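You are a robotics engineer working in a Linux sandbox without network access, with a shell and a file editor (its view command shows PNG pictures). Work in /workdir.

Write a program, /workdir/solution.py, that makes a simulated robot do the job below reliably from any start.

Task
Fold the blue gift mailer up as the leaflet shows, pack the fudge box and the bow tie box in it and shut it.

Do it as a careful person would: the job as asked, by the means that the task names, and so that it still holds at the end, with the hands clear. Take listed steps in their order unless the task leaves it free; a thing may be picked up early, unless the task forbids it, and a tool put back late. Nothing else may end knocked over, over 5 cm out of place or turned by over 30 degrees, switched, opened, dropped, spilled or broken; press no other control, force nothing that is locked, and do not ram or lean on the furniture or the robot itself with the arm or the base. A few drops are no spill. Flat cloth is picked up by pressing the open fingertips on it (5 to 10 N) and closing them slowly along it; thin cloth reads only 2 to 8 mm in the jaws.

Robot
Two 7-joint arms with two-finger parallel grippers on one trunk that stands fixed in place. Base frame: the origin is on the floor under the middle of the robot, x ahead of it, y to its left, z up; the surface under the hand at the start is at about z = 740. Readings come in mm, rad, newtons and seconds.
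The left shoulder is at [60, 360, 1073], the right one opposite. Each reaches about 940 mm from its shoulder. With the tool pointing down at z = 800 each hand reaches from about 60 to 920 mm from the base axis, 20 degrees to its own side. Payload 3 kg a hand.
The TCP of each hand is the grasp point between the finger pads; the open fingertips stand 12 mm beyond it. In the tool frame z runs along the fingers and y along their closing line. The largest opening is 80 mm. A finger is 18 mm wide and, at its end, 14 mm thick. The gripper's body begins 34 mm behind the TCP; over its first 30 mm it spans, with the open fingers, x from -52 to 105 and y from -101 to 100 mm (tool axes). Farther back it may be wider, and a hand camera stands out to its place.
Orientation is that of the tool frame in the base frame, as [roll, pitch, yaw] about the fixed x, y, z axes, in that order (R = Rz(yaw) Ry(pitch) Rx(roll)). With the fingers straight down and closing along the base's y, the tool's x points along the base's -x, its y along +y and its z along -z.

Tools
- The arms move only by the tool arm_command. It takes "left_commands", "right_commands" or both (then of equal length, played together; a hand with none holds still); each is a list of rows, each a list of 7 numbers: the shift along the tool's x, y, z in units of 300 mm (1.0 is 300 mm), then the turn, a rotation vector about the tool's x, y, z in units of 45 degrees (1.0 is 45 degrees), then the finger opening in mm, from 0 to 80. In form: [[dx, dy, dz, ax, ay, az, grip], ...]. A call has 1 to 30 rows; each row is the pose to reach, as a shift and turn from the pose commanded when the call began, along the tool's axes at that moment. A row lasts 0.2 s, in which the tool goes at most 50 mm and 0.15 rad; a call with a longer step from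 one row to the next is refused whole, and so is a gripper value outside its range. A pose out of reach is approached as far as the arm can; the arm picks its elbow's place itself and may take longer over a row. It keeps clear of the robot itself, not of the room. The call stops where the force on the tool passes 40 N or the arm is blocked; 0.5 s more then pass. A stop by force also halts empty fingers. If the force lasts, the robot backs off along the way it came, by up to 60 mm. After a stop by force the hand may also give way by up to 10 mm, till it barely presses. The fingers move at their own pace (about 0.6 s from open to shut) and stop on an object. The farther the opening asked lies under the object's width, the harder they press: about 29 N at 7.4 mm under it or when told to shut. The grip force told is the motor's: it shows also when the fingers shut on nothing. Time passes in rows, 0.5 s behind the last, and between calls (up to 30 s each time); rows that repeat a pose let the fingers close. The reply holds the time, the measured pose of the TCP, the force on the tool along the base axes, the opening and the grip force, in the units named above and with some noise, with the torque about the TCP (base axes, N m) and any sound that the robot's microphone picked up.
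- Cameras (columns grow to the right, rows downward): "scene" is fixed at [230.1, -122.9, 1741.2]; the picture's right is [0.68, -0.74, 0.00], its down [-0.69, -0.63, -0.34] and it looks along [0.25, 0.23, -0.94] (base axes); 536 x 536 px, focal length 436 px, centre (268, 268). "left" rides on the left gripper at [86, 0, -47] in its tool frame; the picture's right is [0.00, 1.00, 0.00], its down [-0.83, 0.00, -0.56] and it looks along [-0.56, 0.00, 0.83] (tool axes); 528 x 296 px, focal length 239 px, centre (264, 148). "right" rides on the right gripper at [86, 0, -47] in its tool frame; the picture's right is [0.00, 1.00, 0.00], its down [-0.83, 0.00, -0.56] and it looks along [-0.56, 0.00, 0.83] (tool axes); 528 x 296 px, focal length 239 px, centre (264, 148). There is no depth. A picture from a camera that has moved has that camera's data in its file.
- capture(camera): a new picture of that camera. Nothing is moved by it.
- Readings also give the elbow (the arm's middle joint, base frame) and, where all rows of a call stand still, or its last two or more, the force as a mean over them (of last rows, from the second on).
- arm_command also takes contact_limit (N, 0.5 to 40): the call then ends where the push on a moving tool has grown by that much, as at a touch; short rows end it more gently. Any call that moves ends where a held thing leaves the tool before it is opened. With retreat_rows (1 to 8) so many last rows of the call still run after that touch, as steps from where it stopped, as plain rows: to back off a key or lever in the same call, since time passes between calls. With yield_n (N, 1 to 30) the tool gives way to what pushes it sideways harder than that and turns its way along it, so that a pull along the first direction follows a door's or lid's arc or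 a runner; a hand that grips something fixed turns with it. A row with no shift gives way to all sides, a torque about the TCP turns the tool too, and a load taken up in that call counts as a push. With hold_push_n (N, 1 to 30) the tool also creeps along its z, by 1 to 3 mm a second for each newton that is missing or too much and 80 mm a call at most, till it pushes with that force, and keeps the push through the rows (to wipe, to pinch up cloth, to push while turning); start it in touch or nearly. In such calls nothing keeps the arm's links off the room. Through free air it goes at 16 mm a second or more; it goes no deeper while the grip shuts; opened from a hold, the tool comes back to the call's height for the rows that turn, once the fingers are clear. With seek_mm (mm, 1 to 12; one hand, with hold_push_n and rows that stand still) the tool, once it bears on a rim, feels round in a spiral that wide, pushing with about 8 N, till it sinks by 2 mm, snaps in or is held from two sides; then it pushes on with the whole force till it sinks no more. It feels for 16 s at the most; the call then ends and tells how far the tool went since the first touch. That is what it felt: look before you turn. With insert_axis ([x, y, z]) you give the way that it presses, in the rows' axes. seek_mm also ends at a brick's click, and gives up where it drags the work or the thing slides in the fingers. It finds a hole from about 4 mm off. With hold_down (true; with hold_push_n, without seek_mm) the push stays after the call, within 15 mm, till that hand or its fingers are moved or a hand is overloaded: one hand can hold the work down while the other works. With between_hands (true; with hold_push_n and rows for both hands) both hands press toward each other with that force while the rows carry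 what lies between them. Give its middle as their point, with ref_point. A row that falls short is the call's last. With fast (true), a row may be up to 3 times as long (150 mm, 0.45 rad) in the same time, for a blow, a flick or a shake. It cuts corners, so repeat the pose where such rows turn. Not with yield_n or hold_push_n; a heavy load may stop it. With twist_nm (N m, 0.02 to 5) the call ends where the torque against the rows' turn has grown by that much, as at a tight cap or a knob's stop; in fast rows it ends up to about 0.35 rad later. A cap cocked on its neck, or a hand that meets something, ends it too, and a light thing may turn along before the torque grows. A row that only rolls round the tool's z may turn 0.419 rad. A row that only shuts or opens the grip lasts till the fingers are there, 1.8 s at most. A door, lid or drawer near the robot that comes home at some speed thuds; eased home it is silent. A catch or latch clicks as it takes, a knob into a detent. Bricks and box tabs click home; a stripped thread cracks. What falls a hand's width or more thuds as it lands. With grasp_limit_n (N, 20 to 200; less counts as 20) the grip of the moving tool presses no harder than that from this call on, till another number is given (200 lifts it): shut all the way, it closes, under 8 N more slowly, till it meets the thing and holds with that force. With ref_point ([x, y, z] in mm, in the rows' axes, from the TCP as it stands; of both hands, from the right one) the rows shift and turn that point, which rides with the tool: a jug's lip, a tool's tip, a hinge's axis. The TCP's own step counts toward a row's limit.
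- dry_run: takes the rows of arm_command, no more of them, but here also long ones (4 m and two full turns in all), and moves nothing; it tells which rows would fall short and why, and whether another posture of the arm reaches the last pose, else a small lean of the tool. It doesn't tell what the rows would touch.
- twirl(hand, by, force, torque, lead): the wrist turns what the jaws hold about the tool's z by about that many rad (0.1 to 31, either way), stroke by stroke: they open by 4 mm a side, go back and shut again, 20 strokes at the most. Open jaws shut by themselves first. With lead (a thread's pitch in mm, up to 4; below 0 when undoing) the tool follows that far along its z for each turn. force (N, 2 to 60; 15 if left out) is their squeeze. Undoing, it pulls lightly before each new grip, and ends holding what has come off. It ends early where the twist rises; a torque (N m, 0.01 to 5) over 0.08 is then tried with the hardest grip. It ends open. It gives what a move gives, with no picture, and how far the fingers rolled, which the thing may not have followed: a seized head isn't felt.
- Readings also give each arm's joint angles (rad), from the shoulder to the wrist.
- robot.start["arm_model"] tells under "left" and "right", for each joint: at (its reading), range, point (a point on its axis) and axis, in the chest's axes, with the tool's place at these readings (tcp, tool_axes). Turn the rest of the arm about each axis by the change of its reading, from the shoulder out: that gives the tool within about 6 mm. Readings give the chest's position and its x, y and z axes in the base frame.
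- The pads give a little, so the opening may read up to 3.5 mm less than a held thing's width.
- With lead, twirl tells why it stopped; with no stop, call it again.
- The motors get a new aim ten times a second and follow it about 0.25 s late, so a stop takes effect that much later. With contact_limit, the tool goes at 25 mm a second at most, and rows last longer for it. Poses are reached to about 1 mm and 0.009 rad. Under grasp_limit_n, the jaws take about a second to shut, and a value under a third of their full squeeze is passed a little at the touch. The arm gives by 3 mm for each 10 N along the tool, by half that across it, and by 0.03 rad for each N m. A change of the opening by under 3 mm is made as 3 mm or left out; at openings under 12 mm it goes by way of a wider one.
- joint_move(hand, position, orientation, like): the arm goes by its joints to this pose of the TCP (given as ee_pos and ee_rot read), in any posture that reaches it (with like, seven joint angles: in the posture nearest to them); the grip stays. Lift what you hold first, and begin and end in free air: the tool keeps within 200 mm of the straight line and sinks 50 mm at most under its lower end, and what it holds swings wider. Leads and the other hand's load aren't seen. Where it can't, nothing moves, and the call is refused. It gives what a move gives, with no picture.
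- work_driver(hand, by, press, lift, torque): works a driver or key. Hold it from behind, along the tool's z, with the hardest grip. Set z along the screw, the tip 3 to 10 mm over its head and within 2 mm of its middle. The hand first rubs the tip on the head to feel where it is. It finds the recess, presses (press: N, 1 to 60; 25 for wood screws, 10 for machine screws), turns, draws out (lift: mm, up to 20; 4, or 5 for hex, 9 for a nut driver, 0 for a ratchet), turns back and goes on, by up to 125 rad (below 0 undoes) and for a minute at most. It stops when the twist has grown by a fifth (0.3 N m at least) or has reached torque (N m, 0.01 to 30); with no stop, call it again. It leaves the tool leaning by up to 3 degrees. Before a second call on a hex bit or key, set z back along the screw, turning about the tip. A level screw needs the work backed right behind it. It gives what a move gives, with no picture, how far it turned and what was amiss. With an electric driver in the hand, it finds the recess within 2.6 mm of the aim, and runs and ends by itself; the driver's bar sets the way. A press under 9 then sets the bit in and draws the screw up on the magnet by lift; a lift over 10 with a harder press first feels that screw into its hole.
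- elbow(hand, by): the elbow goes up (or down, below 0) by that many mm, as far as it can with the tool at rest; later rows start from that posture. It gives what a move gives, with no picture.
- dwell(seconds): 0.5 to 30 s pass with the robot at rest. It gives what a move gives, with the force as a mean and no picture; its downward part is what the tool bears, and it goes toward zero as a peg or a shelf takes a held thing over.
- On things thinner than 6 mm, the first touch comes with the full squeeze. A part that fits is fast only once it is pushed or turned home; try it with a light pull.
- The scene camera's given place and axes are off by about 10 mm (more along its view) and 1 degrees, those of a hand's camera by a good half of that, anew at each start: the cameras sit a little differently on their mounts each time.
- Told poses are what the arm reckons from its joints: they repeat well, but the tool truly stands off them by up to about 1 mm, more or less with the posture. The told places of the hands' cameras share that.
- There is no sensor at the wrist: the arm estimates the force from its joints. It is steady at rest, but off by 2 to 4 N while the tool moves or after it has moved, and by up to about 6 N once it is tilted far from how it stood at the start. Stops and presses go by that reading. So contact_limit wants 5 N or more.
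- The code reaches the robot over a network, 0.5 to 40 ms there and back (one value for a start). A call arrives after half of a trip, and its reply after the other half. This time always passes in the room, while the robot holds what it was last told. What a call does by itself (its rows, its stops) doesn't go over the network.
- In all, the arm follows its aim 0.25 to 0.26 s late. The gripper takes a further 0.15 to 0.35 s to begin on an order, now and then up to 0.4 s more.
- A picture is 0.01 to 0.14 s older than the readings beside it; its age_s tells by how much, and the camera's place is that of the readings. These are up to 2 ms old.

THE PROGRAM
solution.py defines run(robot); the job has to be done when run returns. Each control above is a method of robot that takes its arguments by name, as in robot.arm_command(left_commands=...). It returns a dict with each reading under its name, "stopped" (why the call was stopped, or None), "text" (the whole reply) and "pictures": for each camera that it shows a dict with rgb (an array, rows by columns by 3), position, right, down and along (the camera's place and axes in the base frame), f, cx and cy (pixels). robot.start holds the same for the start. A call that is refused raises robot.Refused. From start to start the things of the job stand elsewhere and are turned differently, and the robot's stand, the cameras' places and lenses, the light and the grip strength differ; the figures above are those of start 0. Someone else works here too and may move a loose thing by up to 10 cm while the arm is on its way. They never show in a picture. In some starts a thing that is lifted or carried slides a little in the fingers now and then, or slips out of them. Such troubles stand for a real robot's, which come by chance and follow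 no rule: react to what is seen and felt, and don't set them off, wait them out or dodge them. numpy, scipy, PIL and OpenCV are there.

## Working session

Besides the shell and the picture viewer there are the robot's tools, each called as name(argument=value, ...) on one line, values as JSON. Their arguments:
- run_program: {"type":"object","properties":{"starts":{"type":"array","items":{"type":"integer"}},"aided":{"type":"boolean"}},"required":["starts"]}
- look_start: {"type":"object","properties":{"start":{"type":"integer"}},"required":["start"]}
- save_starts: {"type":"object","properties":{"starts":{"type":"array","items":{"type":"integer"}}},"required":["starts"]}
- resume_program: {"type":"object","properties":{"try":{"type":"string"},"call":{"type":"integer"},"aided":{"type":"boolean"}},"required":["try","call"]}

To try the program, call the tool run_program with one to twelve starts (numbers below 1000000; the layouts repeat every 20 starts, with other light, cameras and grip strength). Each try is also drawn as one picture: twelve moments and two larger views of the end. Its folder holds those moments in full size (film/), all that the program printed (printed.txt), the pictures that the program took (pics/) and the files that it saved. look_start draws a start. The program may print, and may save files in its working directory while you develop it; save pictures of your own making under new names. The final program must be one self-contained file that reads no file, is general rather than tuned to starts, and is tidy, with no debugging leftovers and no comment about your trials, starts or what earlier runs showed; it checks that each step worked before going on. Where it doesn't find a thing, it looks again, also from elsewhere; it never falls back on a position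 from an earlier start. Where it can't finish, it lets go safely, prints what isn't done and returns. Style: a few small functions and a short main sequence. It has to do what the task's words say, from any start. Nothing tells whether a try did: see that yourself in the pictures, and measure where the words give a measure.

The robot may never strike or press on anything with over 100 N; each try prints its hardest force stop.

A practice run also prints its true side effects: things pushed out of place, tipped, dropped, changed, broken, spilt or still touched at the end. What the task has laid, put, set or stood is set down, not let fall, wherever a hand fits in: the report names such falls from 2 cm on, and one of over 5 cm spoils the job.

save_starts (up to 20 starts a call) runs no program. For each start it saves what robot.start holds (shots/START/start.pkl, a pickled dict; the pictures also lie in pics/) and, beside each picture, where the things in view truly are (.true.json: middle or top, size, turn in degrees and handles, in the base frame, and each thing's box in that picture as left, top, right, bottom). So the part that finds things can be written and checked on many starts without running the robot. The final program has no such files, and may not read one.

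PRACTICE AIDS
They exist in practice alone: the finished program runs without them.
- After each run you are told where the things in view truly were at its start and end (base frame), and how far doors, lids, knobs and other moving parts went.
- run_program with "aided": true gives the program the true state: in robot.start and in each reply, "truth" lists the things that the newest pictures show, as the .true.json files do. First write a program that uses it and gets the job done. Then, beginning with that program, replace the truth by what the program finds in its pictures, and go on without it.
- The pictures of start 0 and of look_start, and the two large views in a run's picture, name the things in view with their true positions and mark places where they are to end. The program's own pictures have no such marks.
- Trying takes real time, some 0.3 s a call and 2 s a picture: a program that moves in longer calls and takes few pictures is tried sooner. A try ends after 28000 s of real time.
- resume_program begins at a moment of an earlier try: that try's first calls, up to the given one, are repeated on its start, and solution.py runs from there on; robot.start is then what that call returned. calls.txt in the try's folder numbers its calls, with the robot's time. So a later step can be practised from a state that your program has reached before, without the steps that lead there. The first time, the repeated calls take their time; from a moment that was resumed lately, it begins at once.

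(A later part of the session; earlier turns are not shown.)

```bash
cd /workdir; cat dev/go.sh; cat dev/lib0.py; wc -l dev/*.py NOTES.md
```

```text
#!/bin/bash
# usage: go.sh "s0 s1" [extra files] : builds solution.py running those stages
cd /workdir; { cat dev/lib0.py dev/st.py $2; echo "def main(b):"; for s in $1; do echo "    $s(b); b.last=b.r.dwell(seconds=.5); print('END $s t',b.last['clock'])"; done; } > solution.py; python3 -m py_compile solution.py
import numpy as np, cv2, pickle
from scipy.spatial.transform import Rotation as Rot, Slerp
np.set_printoptions(precision=1,suppress=True,linewidth=200)
def unit(v):
    v=np.asarray(v,float); return v/np.linalg.norm(v)
def Rz(a): return Rot.from_euler('z',a,degrees=True).as_matrix()
def Ry(a): return Rot.from_euler('y',a,degrees=True).as_matrix()
def Rx(a): return Rot.from_euler('x',a,degrees=True).as_matrix()
DOWN=np.diag([-1.,1,-1])
CAM_P=np.array([86.,0,-47]); CAM_R=np.array([[0,1,0],[-0.83,0,-0.56],[-0.56,0,0.83]]).T
CAM_R=Rot.from_matrix(CAM_R).as_matrix()
H=('left','right')
class Halt(Exception): pass
class Bot:
    def __init__(s,robot):
        s.r=robot; s.last=robot.start; s.cmd={}; s.grip={}
        for h in H: s.sync(h); s.grip[h]=min(80,s.last[h+'_width'])
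    def meas(s,h):
        return np.array(s.last[h+'_ee_pos'],float),Rot.from_euler('xyz',s.last[h+'_ee_rot']).as_matrix()
    def sync(s,h): s.cmd[h]=s.meas(h)
    def go(s,goals,speed=45,turn=0.14,hold=0,**kw):
        """goals: hand -> list of (p,R,grip); same length"""
        n=len(next(iter(goals.values())))
        rows={h:[] for h in goals}
        cur={h:s.cmd[h]+(s.grip[h],) for h in goals}
        for i in range(n):
            nxt={}
            k=1
            for h in goals:
                p,R,g=goals[h][i]
                p=cur[h][0] if p is None else np.array(p,float); R=cur[h][1] if R is None else R; g=cur[h][2] if g is None else g
                nxt[h]=(p,R,g)
                k=max(k,np.linalg.norm(p-cur[h][0])/speed,Rot.from_matrix(cur[h][1].T@R).magnitude()/turn)
            k=int(np.ceil(k-1e-6))
            for h in goals:
                p0,R0,g0=cur[h]; p,R,g=nxt[h]; rv=Rot.from_matrix(R0.T@R).as_rotvec()
                for j in range(1,k+1):
                    rows[h].append((p0+(p-p0)*j/k,R0@Rot.from_rotvec(rv*j/k).as_matrix(),g))
            cur=nxt
        for h in goals: rows[h]+=[rows[h][-1]]*hold
        N=len(next(iter(rows.values())))
        for a in range(0,N,30):
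            args={}
            for h in goals:
                p0,R0=s.cmd[h]
                args[h+'_commands']=[[float(x) for x in np.r_[R0.T@(p-p0)/300,Rot.from_matrix(R0.T@R).as_rotvec()/(np.pi/4),g]] for p,R,g in rows[h][a:a+30]]
            s.last=s.r.arm_command(**args,**kw)
            for h in goals:
                p,R,g=rows[h][a:a+30][-1]; s.cmd[h]=(p,R); s.grip[h]=g
            note=[l for l in s.last['text'].split('\n') if l.split(':')[0] not in s.last and not l.startswith('stopped')] + [f'{k}={v}' for k,v in s.last.items() if not any(w in k for w in ('left','right','chest','clock','text','stopped','truth','pictures','stops so far'))]
            if note: print('NOTE',' | '.join(note)[:300])
            if s.last['stopped']:
                print('STOP',s.last['stopped'][:150])
                for h in goals: s.sync(h)
                if 'contact_limit' not in kw and 'left the tool' not in s.last['stopped']: raise Halt()
                break
            for h in goals:
                e=s.meas(h)[0]-s.cmd[h][0]; er=Rot.from_matrix(s.meas(h)[1].T@s.cmd[h][1]).magnitude()
                if np.linalg.norm(e)>14 or er>.09: 
                    print('SHORT',h,e,round(er,2),s.last[h+'_force'],s.last[h+'_joint angles']); p,R=s.cmd[h]; p0,R0=s.meas(h)
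                    print(s.r.dry_run(**{h+'_commands':[[float(x) for x in np.r_[R0.T@(p-p0)/300,Rot.from_matrix(R0.T@R).as_rotvec()/(np.pi/4),s.grip[h]]]]})['text'][:400]); raise Halt()
        return s.last
    def mv(s,h,p=None,R=None,g=None,**kw): return s.go({h:[(p,R,g)]},**kw)
    def snap(s,cam,name=None):
        r=s.r.capture(camera=cam); s.shot=r; pic=r['pictures'][cam]
        if name:
            cv2.imwrite(name+'.png',pic['rgb'][:,:,::-1]); pickle.dump(r,open(name+'.pkl','wb'))
        return pic
    def show(s,tag=''):
        for h in H:
            p,R=s.meas(h)
            print(tag,h,'t',s.last['clock'],'p',p,'err',p-s.cmd[h][0],'F',s.last[h+'_force'],'w',s.last[h+'_width'])
def truth(r): return {t['name'].replace('blue gift mailer ',''):t for t in r['truth']}

TIP=12.
class Fr:
    def __init__(s,c,yaw): s.c=np.array([c[0],c[1],740.]); s.M=Rz(yaw)
    def pose(s,tip,R,g=None,off=(0,0,0)):
        """tool pose with the tool point (off from the tip centre) at tip, both in the mailer frame"""
        Rw=s.M@R; return s.c+s.M@np.array(tip,float)-Rw@(np.array([0,0,TIP])+off),Rw,g
    def loc(s,b,h):
        p,R=b.meas(h); return s.M.T@(p+R[:,2]*TIP-s.c)
MUTE=set()
def angs(b,tag,cams=('scene',),names=None):
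    T={}
    for c in cams:
        b.snap(c); T.update(truth(b.shot))
    m=T.get('blue gift mailer')
    short=lambda n:''.join(w[0] for w in n.split())
    print(tag,m and (m['centre'],m['yaw'],m['tilt']),' '.join(f"{short(n)}={t['now']:.0f}" for n,t in sorted(T.items()) if 'now' in t and abs(t['now'])>0.5 and short(n) not in MUTE))
    return T

def tool(cam,lx=0,ly=0): return Rx(-ly)@Ry(lx)@Rz(cam)@DOWN
def finger(F,pt,R,w,side,out=0,ox=0):
    """pose with the pad corner (or `out` mm outside it) of the finger lying toward `side` at pt"""
    k=np.sign((R.T@np.array(side,float))[1]); return F.pose(pt,R,w,off=(ox,k*(w/2+out),0))
def cs(a): return np.cos(np.radians(a)),np.sin(np.radians(a))
def frame(b):
    b.snap('scene'); m=truth(b.shot)['blue gift mailer']; return Fr(m['centre'],m['yaw']+90)
def force(b,F,h): return F.M.T@np.array(b.last[h+'_force'])
def flip_arc(L,a,r_end):
    """pad corner (distance from hinge along the flat panel, height) for panel angle a"""
    c,s=cs(a)
    if a<=45: return (L-4-.03*a)*c,L*s-.7*(1-a/45)
    if a<=90:
        t=(a-45)/45; return (L-5.4*(1-t))*c+1.5*t,L*.707+(r_end+1.5-L*.707)*t
    return r_end*c+1.5*s,1.5+r_end*s-1.5*c

def run(robot):
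    try: main(Bot(robot))
    except Halt: print('halted')
def err(b,F,h): return F.M.T@(b.meas(h)[0]-b.cmd[h][0])

def elbow(b,h,z=1180):
    d=z-b.last[h+'_elbow'][2]
    if abs(d)>25: b.last=b.r.elbow(hand=h,by=float(d)); b.sync(h)
def q(b,h): return np.round(b.last[h+'_joint angles'],2).tolist()
   20 dev/arm.py
   15 dev/chk1.py
   16 dev/chk2.py
    8 dev/chk3.py
   29 dev/e1.py
  117 dev/lib0.py
   73 dev/model.py
    1 dev/mute.py
    2 dev/mute2.py
  101 dev/st.py
   80 dev/st_old.py
   28 dev/t1.py
   24 dev/t2.py
   37 dev/t3.py
   16 dev/t4.py
   12 dev/t5.py
   70 dev/u1.py
   35 dev/u2.py
   31 dev/u3.py
  126 dev/u4.py
   36 dev/u5.py
   17 dev/x.py
   28 dev/x1.py
   22 dev/x2.py
   11 dev/x3.py
   17 dev/x4.py
   20 dev/x5.py
   12 dev/x6.py
   37 dev/y1.py
   17 dev/y2.py
   31 dev/y3.py
   11 dev/y4.py
   27 dev/y5.py
   87 NOTES.md
 1214 total
```

```bash
cd /workdir; cat dev/st.py
```

```text
Z=np.array([0,0,1.]); SIDE={'left':1,'right':-1}; OTHER={'left':'right','right':'left'}
def frame(b):
    for c in ('scene','left','right'):
        b.snap(c); m=truth(b.shot).get('blue gift mailer')
        if m: return Fr(m['centre'],m['yaw']+90)
def now(b,name,cams=('scene','left','right')):
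    for c in cams:
        b.snap(c); m=truth(b.shot).get(name)
        if m: return m['now']
def calm(b,h,least=.7):
    if b.last[h+'_joint angles'][5]<least: b.last=b.r.elbow(hand=h,by=-120.)
    b.sync(h)
def press(b,h,want,zero):
    for _ in range(4):
        miss=want-(b.last[h+'_force'][2]-zero)
        if abs(miss)<2.5: break
        b.mv(h,b.cmd[h][0]-Z*min(miss*.35,6),speed=3)
def lean(o,deg): return Rot.from_rotvec(np.cross(Z,o)*np.radians(deg)).as_matrix()
def park(b,h,x=450,z=1000): b.mv(h,[x,330*SIDE[h],z])
def raise_edges(b,F,edges,upto,OV=(2,2,2,2)):
    """edges: hand -> (hinge, outward, length, camera side)"""
    pads={h:padder(F,e[0],e[1],e[3]) for h,e in edges.items()}; L={h:e[2] for h,e in edges.items()}
    def go(path,**kw): b.go({h:[pads[h](u,z,80,3.5) for u,z in path(L[h])] for h in edges},**kw)
    def log(t): print(t,[(round(float(force(b,F,h)[:2]@edges[h][1]),1),round(float(force(b,F,h)[2]),1),round(float(err(b,F,h)[:2]@edges[h][1]),1)) for h in edges],end=' ')
    go(lambda L:[(L+8,70)])
    for h in edges: calm(b,h)
    go(lambda L:[(L+8,10)],speed=25)
    for h in edges: b.sync(h)
    go(lambda L:[(L+8,0)],speed=4); go(lambda L:[(L-OV[0],-.5)],speed=2); log('p')
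    for A in upto:
        go(lambda L:[(L*cs(a)[0]+1.2*cs(a)[1]-np.interp(a,(0,27,35,55),OV),L*cs(a)[1]) for a in A],speed=4); log(A[-1]); angs(b,'',('scene',))
    go(lambda L:[(L+8,L*cs(A[-1])[1]),(L+8,70)],speed=15)
def s0(b):
    park(b,'right'); park(b,'left')
    raise_edges(b,frame(b),{'left':((0,163),(0,1),60,0),'right':((0,-163),(0,-1),60,0)},[range(3,49,3)])
    park(b,'right'); park(b,'left'); angs(b,'s0',('scene',))
def hold(b,F,h,x,y,w,want=20):
    s=SIDE[h]; P=lambda z:F.pose([x,y*s,z],tool(-90*s,ly=23*s),w,off=(9,0,0))
    b.go({h:[F.pose([x,(y+40)*s,110],tool(-90*s,ly=23*s),w)]}); calm(b,h,.5); b.go({h:[P(14)]},speed=25); b.sync(h); zero=b.last[h+'_force'][2]
    b.go({h:[P(-2)]},speed=4); press(b,h,want,zero)
def unhold(b,F,h):
    p=b.cmd[h][0]; b.mv(h,p+16*Z,speed=5); b.mv(h,p+F.M@[0,45*SIDE[h],110],speed=30)
BETA=15
def arc(L,a,d=8):
    """pad corner (out from the hinge, height) that holds a panel at angle a"""
    c,s=cs(a); cb,sb=cs(BETA)
    if a>90-BETA: return (L-d)*c+1.5*s,1.5+(L-d)*s-1.5*c
    pre=1.5*np.clip((50-a)/25,0,1)
    return L*c+1.5*s-d*sb-pre*cb,max(1.5+L*s-1.5*c-d*cb+pre*sb,4.4)
def padder(F,hinge,o,cam):
    o=np.array([*o,0.]); hinge=np.array([*hinge,0.])
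    return lambda u,z,w=80,t=BETA:finger(F,hinge+o*u+Z*z,lean(o,t)@tool(cam),w,o)
def flip(b,h,pad,L,upto):
    b.go({h:[pad(L+8,14)]},speed=25); b.sync(h); b.go({h:[pad(L+6,4.4)]},speed=4)
    b.go({h:[pad(*arc(L,a)) for a in np.linspace(10,upto,14)]},speed=6)
def edge_path(L,a,over,beta,d):
    """pad corner for a panel at angle a whose edge is d up the pad"""
    c,s=cs(a); cb,sb=cs(beta); return L*c+1.3*s-d*sb-over*cb,1.3+L*s-1.3*c-d*cb+over*sb*(d>0),80,beta
def face_path(r,a,beta):
    c,s=cs(a); return r*c+1.5*s,1.5+r*s-1.5*c,80,beta
def seat(b,h,pad,L,over):
    b.go({h:[pad(L+8,10,80,3.5)]},speed=25); b.sync(h); b.go({h:[pad(L+8,0,80,3.5)]},speed=4); b.go({h:[pad(L-over,-.3,80,3.5)]},speed=2)
def log(b,F,h,t,cams=None): print(force(b,F,h),err(b,F,h),force(b,F,OTHER[h]),end=''); angs(b,t,cams or (h,'scene'))
def s1(b):
    F=frame(b); h='right'; pad=padder(F,(-56.6,25),(-1,0),90); L=62.8
    b.go({h:[pad(72,100,80,3.5)]}); calm(b,h); hold(b,F,'left',0,152,76); seat(b,h,pad,L,5); log(b,F,h,'seat')
    P=lambda a:edge_path(L,a,np.interp(a,(0,30,45,60),(5,3,3,0)),np.interp(a,(20,50),(3.5,15)),np.interp(a,(40,75),(0,12)))
    for A in (range(3,19,3),range(21,37,3),range(40,76,5)):
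        b.go({h:[pad(*P(a)) for a in A]},speed=6); log(b,F,h,A[-1])
    b.go({h:[pad(*face_path(51,a,15)) for a in (90,100,110,120,130,138)]},speed=6,hold=1); log(b,F,h,138)
    b.go({h:[pad(*face_path(51,a,15)) for a in (120,100,80)]+[pad(28,55),pad(38,120)]},speed=15); angs(b,'s1',(h,))
def s2(b):
    h='right'; F=frame(b); pad=padder(F,(56.6,25),(1,0),90); L=228.9
    b.go({h:[pad(L+8,100,80,3.5)]}); calm(b,h); seat(b,h,pad,L,4.5); log(b,F,h,'seat')
    P=lambda a:edge_path(L,a,np.interp(a,(0,10,40,60),(4.5,5,4,2)),np.interp(a,(15,40),(3.5,15)),np.interp(a,(35,65),(0,16)))
    for A in (range(1,13,1),range(14,31,2),range(33,67,3)):
        b.go({h:[pad(*P(a)) for a in A]},speed=12); log(b,F,h,A[-1])
    for A in (range(70,121,5),range(125,146,5),(150,)):
        b.go({h:[pad(*face_path(210,a,np.interp(a,(70,120),(15,0)))) for a in A]},speed=20,hold=1); log(b,F,h,A[-1])
    b.go({h:[pad(*face_path(210,a,0)) for a in range(140,69,-10)]+[pad(85,260,80,0)]},speed=30); angs(b,'s2',(h,'scene'))
from scipy.optimize import least_squares
def fk(m,q):
    R=np.eye(3); t=np.zeros(3); pts=[]
    for a,p,ax,qq in zip(m['at'],np.array(m['point']),np.array(m['axis']),q):
        pts.append(R@p+t); Q=Rot.from_rotvec(ax*(qq-a)).as_matrix(); t=R@(p-Q@p)+t; R=R@Q
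    return R@m['tcp']+t,R@np.array(m['tool_axes']).T,pts
def swivel(h,P):
    u=unit(P[4]-P[0]); up=unit(Z-u*u[2]); e=P[3]-P[0]
    return np.arctan2(e@np.cross(up,u)*SIDE[h],e@up)
ARM={}
def psi(b,h): return round(np.degrees(swivel(h,fk(ARM[h],b.last[h+'_joint angles'])[2])))
def posture(b,h,p,R,deg):
    m=ARM[h]; lo,hi=np.array(m['range']).T+[[.1],[-.1]]; lo[5]=.2; lo[:2],hi[0]=((-2.7,.05),2.7) if deg>20 else ((-1.4,-1.5),1.4); chest=np.array(b.last['chest position'])
    def f(q):
        a,B,P=fk(m,q); return np.r_[(a+chest-p)/50,Rot.from_matrix(B.T@R).as_rotvec()*3,swivel(h,P)-np.radians(deg)]
    best=min((least_squares(f,[-deg/70,.3+deg/100,deg/50,2.2,q5,.9,q7],bounds=(lo,hi),max_nfev=30) for q5 in (-1.3,1.3) for q7 in (-2,.5)),key=lambda r:r.cost)
    b.last=b.r.joint_move(hand=h,position=p.tolist(),orientation=Rot.from_matrix(R).as_euler('xyz').tolist(),like=best.x.tolist()); b.sync(h)
    if best.cost>1e-3 or abs(psi(b,h)-deg)>8: print('posture',h,deg,psi(b,h),round(best.cost,3),q(b,h))
def stage(b,F,h,R,deg,x=-20):
    p,Rw,_=F.pose([x,290*SIDE[h],210],R); b.mv(h,p); posture(b,h,p,Rw,deg)
ARM.update({'left': {'at': [0.13614, -0.09582, 0.08954, 2.19493, 0.00995, 1.04196, 0.22113], 'range': [[-2.86234, 2.86234], [-1.72788, 1.72788], [-2.86234, 2.86234], [0.10472, 3.03687], [-2.86234, 2.86234], [-0.57596, 3.12414], [-3.64774, 2.07694]], 'point': [[60.0, 360.0, 0.0], [60.0, 360.0, 0.0], [30.1, 364.1, 314.6], [110.1, 345.7, 322.4], [474.1, 263.4, 199.9], [474.1, 263.4, 199.9], [560.0, 244.2, 92.9]], 'axis': [[0.0, 0.0, -1.0], [0.1357, 0.9908, 0.0], [0.0947, -0.013, -0.9954], [0.2233, 0.9747, 0.0085], [-0.8426, 0.1886, 0.5044], [0.2184, 0.9759, -0.0001], [0.0, 0.0001, 1.0]], 'tcp': [560.0, 244.1, -7.1], 'tool_axes': [[-1.0, -0.0009, 0.0], [-0.0009, 1.0, -0.0001], [0.0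, -0.0001, -1.0]]}, 'right': {'at': [0.07924, 0.03211, 0.01169, 2.10225, 0.0, 1.00793, 0.08954], 'range': [[-2.86234, 2.86234], [-1.72788, 1.72788], [-2.86234, 2.86234], [0.10472, 3.03687], [-2.86234, 2.86234], [-0.57596, 3.12414], [-3.64774, 2.07694]], 'point': [[60.0, -360.0, 0.0], [60.0, -360.0, 0.0], [70.1, -359.2, 315.8], [152.3, -351.7, 313.2], [519.4, -318.2, 177.7], [519.4, -318.2, 177.7], [606.9, -310.1, 70.7]], 'axis': [[0.0, 0.0, 1.0], [-0.0791, 0.9969, 0.0], [0.0321, 0.0025, 0.9995], [-0.0908, 0.9959, 0.0004], [0.8418, 0.077, -0.5343], [-0.0909, 0.9959, 0.0004], [-0.0009, 0.0003, -1.0]], 'tcp': [606.8, -310.1, -29.3], 'tool_axes': [[-1.0, -0.0014, 0.0009], [-0.0014, 1.0, 0.0003], [-0.0009, 0.0003, -1.0]]}})
```

```bash
cd /workdir; cat dev/u1.py dev/u2.py dev/u3.py dev/u5.py
```

```text
def wait(b,t): b.last=b.r.dwell(seconds=t)
def hold2(b,F,h,x,y,w,R,want,ox,up=110):
    P=lambda z:F.pose([x,y,z],R,w,off=(ox,0,0))
    b.go({h:[P(up)]}); calm(b,h,.5); b.go({h:[P(14)]},speed=25); b.sync(h); zero=b.last[h+'_force'][2]
    b.go({h:[P(-1)]},speed=4); press(b,h,want,zero)
def lift(b,h,d): p=b.cmd[h][0]; b.mv(h,p+14*Z,speed=5); b.mv(h,p+d,speed=30)
WL=33
def wing_pose(F,fw=0,bw=0,l=0,w=0,a=68,r=24):
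    c,s=cs(a); p=np.array([186,-82-r*c,1.5+r*s]); R=Rx(90-a)@Ry(WL)@DOWN
    for ang,x in ((l,119.4),(bw,56.6),(fw,-56.6)):
        Q=Ry(-ang); o=np.array([x,0,1.5]); p=o+Q@(p-o); R=Q@R
    return F.pose(p,R,w)
def w1(b):
    park(b,'right'); park(b,'left')
    F=frame(b); stage(b,F,'right',tool(0),55,100); stage(b,F,'left',tool(-90,ly=23),65,100); h='right'; pad=padder(F,(186,-82),(0,-1),0); L=52
    b.go({h:[pad(L+8,90,80,3.5)]}); calm(b,h); hold(b,F,'left',186,70,60,22)
    at=lambda:(lambda d:np.array([-d[1],d[2]]))(F.M.T@(b.meas(h)[0]-pad(0,0,80,3.5)[0]))
    b.go({h:[pad(L+8,12,80,3.5)]},speed=25); b.sync(h); b.go({h:[pad(L+8,-2,80,3.5)]},speed=3); z0=at()[1]-1; over=6.5
    b.go({h:[pad(L+8,z0,80,3.5)]},speed=3); b.go({h:[pad(L-over,z0,80,3.5)]},speed=2); print(at(),end=''); log(b,F,h,'seat',(h,))
    P=lambda a:pad((L-over)*cs(a)[0],z0+(L-over*.45)*cs(a)[1],80,3.5)
    b.go({h:[P(a) for a in range(3,46,3)]},speed=6,hold=8); log(b,F,h,45,(h,))
    b.go({h:[P(a) for a in (40,35,30)]+[pad(L+8,L*cs(27)[1],80,3.5)]},speed=8); angs(b,'rel',(h,)); b.snap(h,'wingrel')
    b.go({h:[pad(L+6,4.4)]},speed=5); b.go({h:[pad(*arc(L,a,12)) for a in np.linspace(20,68,8)]},speed=6); log(b,F,h,68,(h,))
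    c,s=cs(68); R=Rx(22)@Ry(WL)@DOWN; pt=np.array([186,-82-24*c-1.5*s,1.5+24*s-1.5*c])
    b.go({h:[finger(F,pt,R,w,(0,-1,0)) for w in (80,60,40,25,14,6)]+[wing_pose(F)]},speed=8,turn=.1,hold=3); print(b.last[h+'_width'],end=''); log(b,F,h,'pinch',(h,))
    lift(b,'left',[-60,60,130]); F=frame(b)
    hold2(b,F,'left',-82,35,76,tool(0,lx=-12),18,9)
    b.go({h:[wing_pose(F,fw=a,bw=min(a*.45,7),l=min(a*.25,3)) for a in range(3,40,3)]},speed=15,hold=10); log(b,F,h,39,(h,'scene','left'))
    b.go({h:[wing_pose(F,fw=a) for a in range(35,16,-5)]},speed=20); lift(b,'left',[0,0,50]); b.go({h:[wing_pose(F,fw=a) for a in (12,8,4,0)]},speed=15); log(b,F,h,'down',(h,'scene','left'))
def w2(b):
    h='right'; F=frame(b); hold2(b,F,'left',22,40,76,tool(0),14,0,60); print(q(b,'left'),force(b,F,'left'))
    b.go({h:[wing_pose(F,bw=a,l=min(a*.4,6)) for a in range(4,45,4)]},speed=12,hold=10); log(b,F,h,44,(h,'scene','left'))
    b.go({h:[wing_pose(F,bw=a) for a in range(40,21,-4)]},speed=15); lift(b,'left',[0,60,110]); hold(b,F,'left',0,178,76,18)
    p,R=b.cmd[h]; b.mv(h,g=40,hold=3); b.mv(h,p-70*R[:,2],speed=20); angs(b,'w',(h,'scene','left'))
def f1(b):
    h='right'; F=frame(b); pad=padder(F,(-56.6,25),(-1,0),90); L=62.8
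    print(psi(b,'left'),psi(b,'right'))
    b.go({h:[F.pose([100,-120,190],tool(0),80),pad(72,130)]}); calm(b,h)
    b.go({h:[pad(L+8,26)]},speed=25); b.sync(h); b.go({h:[pad(L+6,4.4)]},speed=5)
    b.go({h:[pad(*arc(L,a,10)) for a in np.linspace(12,75,10)]+[pad(*face_path(52,a,15)) for a in (90,100,110,120,130,139)]},speed=7); wait(b,4); log(b,F,h,138,(h,))
    b.go({h:[pad(*face_path(52,a,15)) for a in (120,100,80)]+[pad(28,55),pad(38,100)]},speed=15); angs(b,'f1',(h,))
    b.go({h:[F.pose([0,-60,150],tool(90),80)]})
    pad=padder(F,(56.6,25),(1,0),90); L=228.9
    b.go({h:[pad(L,180)]}); calm(b,h); b.go({h:[pad(L,50)]},speed=25); b.sync(h)
    b.go({h:[pad(*arc(L,a,18)) for a in range(18,76,3)]},speed=15); log(b,F,h,75,(h,'scene'))
    b.go({h:[pad(*face_path(210,a,np.interp(a,(75,120),(15,0)))) for a in range(80,134,4)]},speed=20); wait(b,4); log(b,F,h,132,(h,'scene'))
    b.go({h:[pad(*face_path(210,a,0)) for a in range(125,64,-10)]+[pad(100,270,80,0)]},speed=30); angs(b,'f2',(h,'scene'))
    b.go({h:[F.pose([60,-220,270],tool(0),80)]}); unhold(b,F,'left'); angs(b,'f',('scene',))
def ball(F,pt,R,w,side,z=-6):
    k=np.sign((R.T@np.array(side,float))[1]); return F.pose(pt,R,w,off=(0,k*(w/2+6),z))
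def earpt(s,e,phi,al,a,z=28,d=9.5):
    c,sn=cs(phi); m=a*sn-d*c; ca,sa=cs(al)
    return [e*(56.6+z*ca/sa-m/sa),s*(89.8+a*c+d*sn),z]
def grab_front(b,F,h,al=86):
    s=SIDE[h]; R=Ry(al-90)@tool(-90*s,ly=28*s); c,sn=cs(al)
    P=lambda r,w:F.pose([-56.6-r*c,(40+(r-44)*.53)*s,1.5+r*sn],R,w)
    stage(b,F,h,R,70); b.go({h:[P(130,50)]}); b.go({h:[P(43,50)]},speed=20); b.sync(h); b.go({h:[P(43,0)]},hold=3)
    zero=b.last[h+'_force'][2]; w=b.last[h+'_width']; press(b,h,9,zero); print('front',w,force(b,F,h),psi(b,h),q(b,h))
def drop_front(b,F,h):
    p,R=b.cmd[h]; b.mv(h,p+3*Z,speed=3); b.mv(h,g=40,hold=2); b.mv(h,p-130*R[:,2],speed=25); stage(b,F,h,tool(0),55)
def ears(b,F,h,fw=86,bw=73):
    s=SIDE[h]; R=tool(90*s,ly=60*s); B=lambda pt,w=80:ball(F,pt,R,w,(1,0,0))
    stage(b,F,h,R,0); b.go({h:[B([-82,185*s,70])]}); print(psi(b,h),q(b,h))
    b.go({h:[B([-82,128*s,28])]},speed=20); b.sync(h)
    b.go({h:[B(earpt(s,-1,p,fw,np.interp(p,(60,130),(38,28)))) for p in range(0,141,10)]},speed=8); wait(b,4); log(b,F,h,'F',(h,OTHER[h]))
    b.go({h:[B(earpt(s,-1,p,fw,30)) for p in (110,80)]+[B([-30,165*s,40]),B([90,165*s,40]),B([90,128*s,28])]},speed=25); angs(b,'',(h,OTHER[h]))
    b.go({h:[B(earpt(s,1,p,np.interp(p,(0,30,90,135),(bw,bw+10,bw,bw-14)),np.interp(p,(50,120),(38,25))),np.interp(p,(30,90),(80,30))) for p in range(0,141,10)]},speed=8); wait(b,4); log(b,F,h,'B',(h,OTHER[h]))
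    b.go({h:[B(earpt(s,1,p,bw,28),30) for p in (110,80)]+[B([20,170*s,50],30)]},speed=30); stage(b,F,h,tool(0),55); angs(b,'',('scene',OTHER[h]))
def e1(b): F=frame(b); grab_front(b,F,'left'); F=frame(b); ears(b,F,'right'); drop_front(b,F,'left')
def e2(b): F=frame(b); grab_front(b,F,'right'); F=frame(b); ears(b,F,'left'); drop_front(b,F,'right')
def sq(b):
    F=frame(b); raise_edges(b,F,{'left':((0,163),(0,1),60,0),'right':((0,-163),(0,-1),60,0)},[list(range(3,49,3))+[48]*8]); angs(b,'sq',('scene','left','right'))
def chain(s,x,be,t,a,r=38,d=9.5):
    p=np.array([93.3,1.5])
    for L,g in ((63,be),(7,be+t),(r,be+t+a)): p=p+L*np.array(cs(g))
    c,sn=cs(be+t+a); p=p+d*np.array([sn,-c]); return [x,s*p[0],p[1]]
def ramp(L,a,d,beta):
    c,s=cs(a); cb,sb=cs(beta)
    if a>90-beta: return (L-d)*c+1.5*s,1.5+(L-d)*s-1.5*c,80,beta
    return L*c+1.5*s-d*sb,max(1.5+L*s-1.5*c-d*cb,14*sb+2),80,beta
def side_up(b,F,h,x=-12):
    s=SIDE[h]; pad=padder(F,(x,93.3*s),(0,s),0)
    b.go({h:[pad(145,90,80,28)]}); b.go({h:[pad(138,9,80,28)]},speed=15); b.sync(h)
    for A in ([*range(7,26,3),*range(28,45,4)],[*range(48,71,4),*range(75,103,5)]):
        b.go({h:[pad(*ramp(124,a,np.interp(a,(7,30),(9,16)),np.interp(a,(45,90),(28,15)))) for a in A]},speed=10); log(b,F,h,A[-1],(h,'scene'))
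    wait(b,2); b.go({h:[pad(95,100),pad(110,150)]},speed=45); angs(b,'up',(h,'scene'))
def tilt_front(b,F,h,by):
    p,R=b.cmd[h]; o=F.c+F.M@[-56.6,0,1.5]; Q=F.M@Ry(by)@F.M.T; b.mv(h,o+Q@(p-o),Q@R,turn=.03)
def straddle(F,s,x,ay,az,by,bz):
    w=np.sqrt((by-ay)**2+(az-bz)**2-36)-6; ly=np.degrees(np.arctan2(az-bz,by-ay)-np.arctan2(6,w+6))
    return ball(F,[x,s*ay,az],tool(0,ly=ly*s),min(w,80),(0,-s,0))
def roll(b,F,h,x=-12):
    s=SIDE[h]; S=lambda k:straddle(F,s,x,*k)
    K=np.array([(190,85,240,56),(140,112,196,62),(88,118,138,48),(62,104,108,40),(54,87,96,42),(54,62,95.5,36),(62,42,95.5,28),(72,33,95.5,26)],float)
    b.go({h:[S(K[0]+(0,65,0,65)),S(K[0])]},speed=30); b.sync(h)
    for i in range(1,len(K)):
        b.go({h:[S(k) for k in np.linspace(K[i-1],K[i],4)[1:]]},speed=8 if i>2 else 15,turn=.08)
        if i>1: log(b,F,h,i,(h,'scene'))
    b.snap(OTHER[h],'o1'); b.snap(h,'h1')
    b.go({h:[F.pose([x,88.5*s,28],tool(0),15)]},speed=3,hold=2); log(b,F,h,'w15',(h,'scene'))
    b.go({h:[F.pose([x,90*s,28],tool(0),8)]},speed=3,hold=4); print(b.last[h+'_width'],b.last[h+'_grasp_force'],end=''); log(b,F,h,'w8',(h,'scene'))
    b.go({h:[F.pose([x,90*s,17],tool(0),8)]},speed=2,contact_limit=18); print(F.loc(b,h),b.last[h+'_width'],end=''); log(b,F,h,'dn',(h,'scene'))
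    b.mv(h,g=30,hold=3); b.mv(h,b.cmd[h][0]+90*Z,speed=20); angs(b,'out',(h,OTHER[h],'scene'))
def r1(b): F=frame(b); b.mv('left',b.cmd['left'][0]+100*Z); grab_front(b,F,'left',77); F=frame(b); side_up(b,F,'right')
def r2(b): F=frame(b); tilt_front(b,F,'left',10); roll(b,F,'right')
RF=207
def flap_pose(F,h,al,r=RF,w=0):
    s=SIDE[h]; c,sn=cs(al); return F.pose([56.6+r*c,(35+(r-RF)*.47)*s,1.5+r*sn],Ry(90-al)@tool(-90*s,ly=25*s),w)
def grab_flap(b,F,h,al):
    P=lambda r,w:flap_pose(F,h,al,r,w)
    stage(b,F,h,tool(-90*SIDE[h],ly=25*SIDE[h]),55,100); b.go({h:[F.pose([100,170*SIDE[h],290],tool(-90*SIDE[h],ly=25*SIDE[h]),60),P(260,60)]}); b.go({h:[P(RF,60)]},speed=20); b.sync(h); b.go({h:[P(RF,0)]},hold=3)
    print('flap',b.last[h+'_width'],psi(b,h),q(b,h)); b.zero=np.array(b.last[h+'_force'])
def swing(b,F,h,a0,a1):
    p,R=b.cmd[h]; o=F.c+F.M@[56.6,0,1.5]; Qs=[F.M@Ry(-a)@F.M.T for a in np.linspace(0,a1-a0,int(abs(a1-a0)/3)+2)[1:]]
    b.go({h:[(o+Q@(p-o),Q@R,None) for Q in Qs]},speed=12); print('swing',F.M.T@(b.last[h+'_force']-b.zero),end=' '); angs(b,a1)
def bear(b,h,want=8):
    for _ in range(8):
        miss=want-(b.last[h+'_force'][2]-b.zero[2])
        if miss<1.5: break
        b.mv(h,b.cmd[h][0]-Z*min(.35*miss,2.5),speed=2,hold=1)
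    print('bear',b.last[h+'_force']-b.zero,_)
def r1(b):
    F=frame(b); h='left'; drop_front(b,F,h); F=frame(b); grab_flap(b,F,h,57); swing(b,F,h,57,71); bear(b,h); b.F=frame(b)
def roll(b,F,h,x=-12,top=90):
    s=SIDE[h]; S=lambda k:straddle(F,s,x,*k)
    K=np.array([(190,85,240,56),(140,112,196,62),(88,118,138,48),(62,104,108,40),(54,87,96,42),(54,62,95.5,36),(62,42,95.5,28),(72,33,95.5,26)],float)
    b.go({h:[S(K[0]+(0,65,0,65)),S(K[0])]},speed=30); b.sync(h)
    for i in range(1,len(K)):
        b.go({h:[S(k) for k in np.linspace(K[i-1],K[i],4)[1:]]},speed=8 if i>2 else 15,turn=.08)
        if i==4: swing(b,b.F,OTHER[h],70,top); bear(b,OTHER[h])
        if i>3: log(b,F,h,i,(h,'scene'))
    b.go({h:[F.pose([x,88.5*s,28],tool(0),15)]},speed=3,hold=2); log(b,F,h,'w15',(h,'scene'))
    b.go({h:[F.pose([x,90*s,28],tool(0),8)]},speed=3,hold=4); print(b.last[h+'_width'],b.last[h+'_grasp_force'],end=''); log(b,F,h,'w8',(h,'scene'))
    b.go({h:[F.pose([x,90*s,17],tool(0),8)]},speed=2,contact_limit=18); print(F.loc(b,h),b.last[h+'_width'],end=''); log(b,F,h,'dn',(h,'scene'))
    b.mv(h,g=30,hold=3); b.mv(h,b.cmd[h][0]+90*Z,speed=20); angs(b,'out',(h,OTHER[h],'scene'))
def r2(b): b.F=getattr(b,'F',None) or frame(b); b.zero=getattr(b,'zero',np.zeros(3)); roll(b,frame(b),'right')
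def ears(b,F,h,fw,bw):
    s=SIDE[h]; R=tool(90*s,ly=60*s); B=lambda pt,w=80:ball(F,pt,R,w,(1,0,0))
    stage(b,F,h,R,0); b.go({h:[B([-82,185*s,70])]})
    b.go({h:[B([-82,128*s,28])]},speed=20); b.sync(h)
    b.go({h:[B(earpt(s,-1,p,fw,np.interp(p,(60,130),(38,28)))) for p in [*range(0,131,10),135]]},speed=8); wait(b,4); log(b,F,h,'F',(h,))
    b.go({h:[B(earpt(s,-1,p,fw,30)) for p in (110,80)]+[B([-30,165*s,40]),B([88,165*s,40]),B([88,128*s,26])]},speed=25)
    P=lambda p,w:B(earpt(s,1,p,82,np.interp(p,(50,120),(38,28)),z=26),w)
    b.go({h:[P(p,np.interp(p,(20,90),(80,34))) for p in range(0,91,10)]+[P(100,w) for w in (26,18,10,4)]},speed=6,hold=2); log(b,F,h,'B',(h,))
    b.go({h:[P(p,4) for p in (110,120,130,135)]},speed=8); wait(b,4); log(b,F,h,'B',(h,))
    b.go({h:[P(p,4) for p in (110,80)]+[B([20,170*s,50],4)]},speed=30); stage(b,F,h,tool(0),55); angs(b,'',('scene',))
def e1(b,h='right'): F=frame(b); grab_front(b,F,OTHER[h],83); F=frame(b); ears(b,F,h,83,0); drop_front(b,F,OTHER[h])
def rs(b,h='right'): F=frame(b); grab_front(b,F,OTHER[h],81 if h=='right' else 88); side_up(b,frame(b),h)
def roll(b,F,h,x=-14):
    s=SIDE[h]; S=lambda k:straddle(F,s,x,*k)
    K=np.array([(190,85,240,56),(140,112,196,62),(88,118,138,48),(62,104,108,40),(54,87,96,42),(54,62,95.5,36),(62,42,95.5,28),(72,33,95.5,26)],float)
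    b.go({h:[S(K[0]+(0,65,0,65)),S(K[0])]},speed=30); b.sync(h)
    for i in range(1,len(K)):
        b.go({h:[S(k) for k in np.linspace(K[i-1],K[i],4)[1:]]},speed=8 if i>2 else 15,turn=.08)
        if i==4 and h=='right': tilt_front(b,F,OTHER[h],10)
        if i>4: log(b,F,h,i,(h,'scene'))
    b.go({h:[F.pose([x,88.5*s,28],tool(0),15)]},speed=3,hold=2)
    b.go({h:[F.pose([x,89.8*s,27],tool(0),10)]},speed=3,hold=3); print(b.last[h+'_width'],b.last[h+'_grasp_force'],end=''); log(b,F,h,'w10',(h,'scene'))
def rr(b,h='right'): b.grip[OTHER[h]]=0; roll(b,frame(b),h)
def leave(b,F,h):
    b.mv(h,b.meas(h)[0]+3*Z,speed=3); b.mv(h,g=40,hold=3); b.mv(h,b.cmd[h][0]+90*Z,speed=20); stage(b,F,h,tool(0),55)
def rc(b,h='right'):
    o=OTHER[h]; F=frame(b); b.grip[o]=0; b.mv(h,g=7,hold=3); print(b.last[h+'_width'],b.last[h+'_grasp_force']); palm(b,F,h,12)
    p,R=b.cmd[o]; b.mv(o,p+3*Z,g=40,hold=3); b.mv(o,p-130*R[:,2],speed=25); R=tool(180,lx=45); stage(b,F,o,R,55,130)
    P=lambda x,z=50:F.pose([x,-35*SIDE[o],z],R,0)
    b.go({o:[F.pose([160,150*SIDE[o],150],R,0),P(140,120),P(95)]}); log(b,F,h,'w',(h,'scene')); b.sync(o)
    for xx in (74,68,62):
        b.go({o:[P(xx)]},speed=3,hold=1); log(b,F,h,xx,(o,h,'scene'))
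    if not palm(b,F,h,26): b.mv(h,g=12,hold=2); b.last.get('heard') or palm(b,F,h,31)
    b.go({o:[P(95),P(140,120),F.pose([160,150*SIDE[o],150],R,0)]}); leave(b,F,h); stage(b,F,o,tool(0),55); angs(b,'out',('scene',))
def lc(b,h='left'):
    F=frame(b); b.grip['right']=0; b.mv(h,g=13,hold=2); palm(b,F,h,30); leave(b,F,h); drop_front(b,F,'right'); angs(b,'out',('scene',))
```

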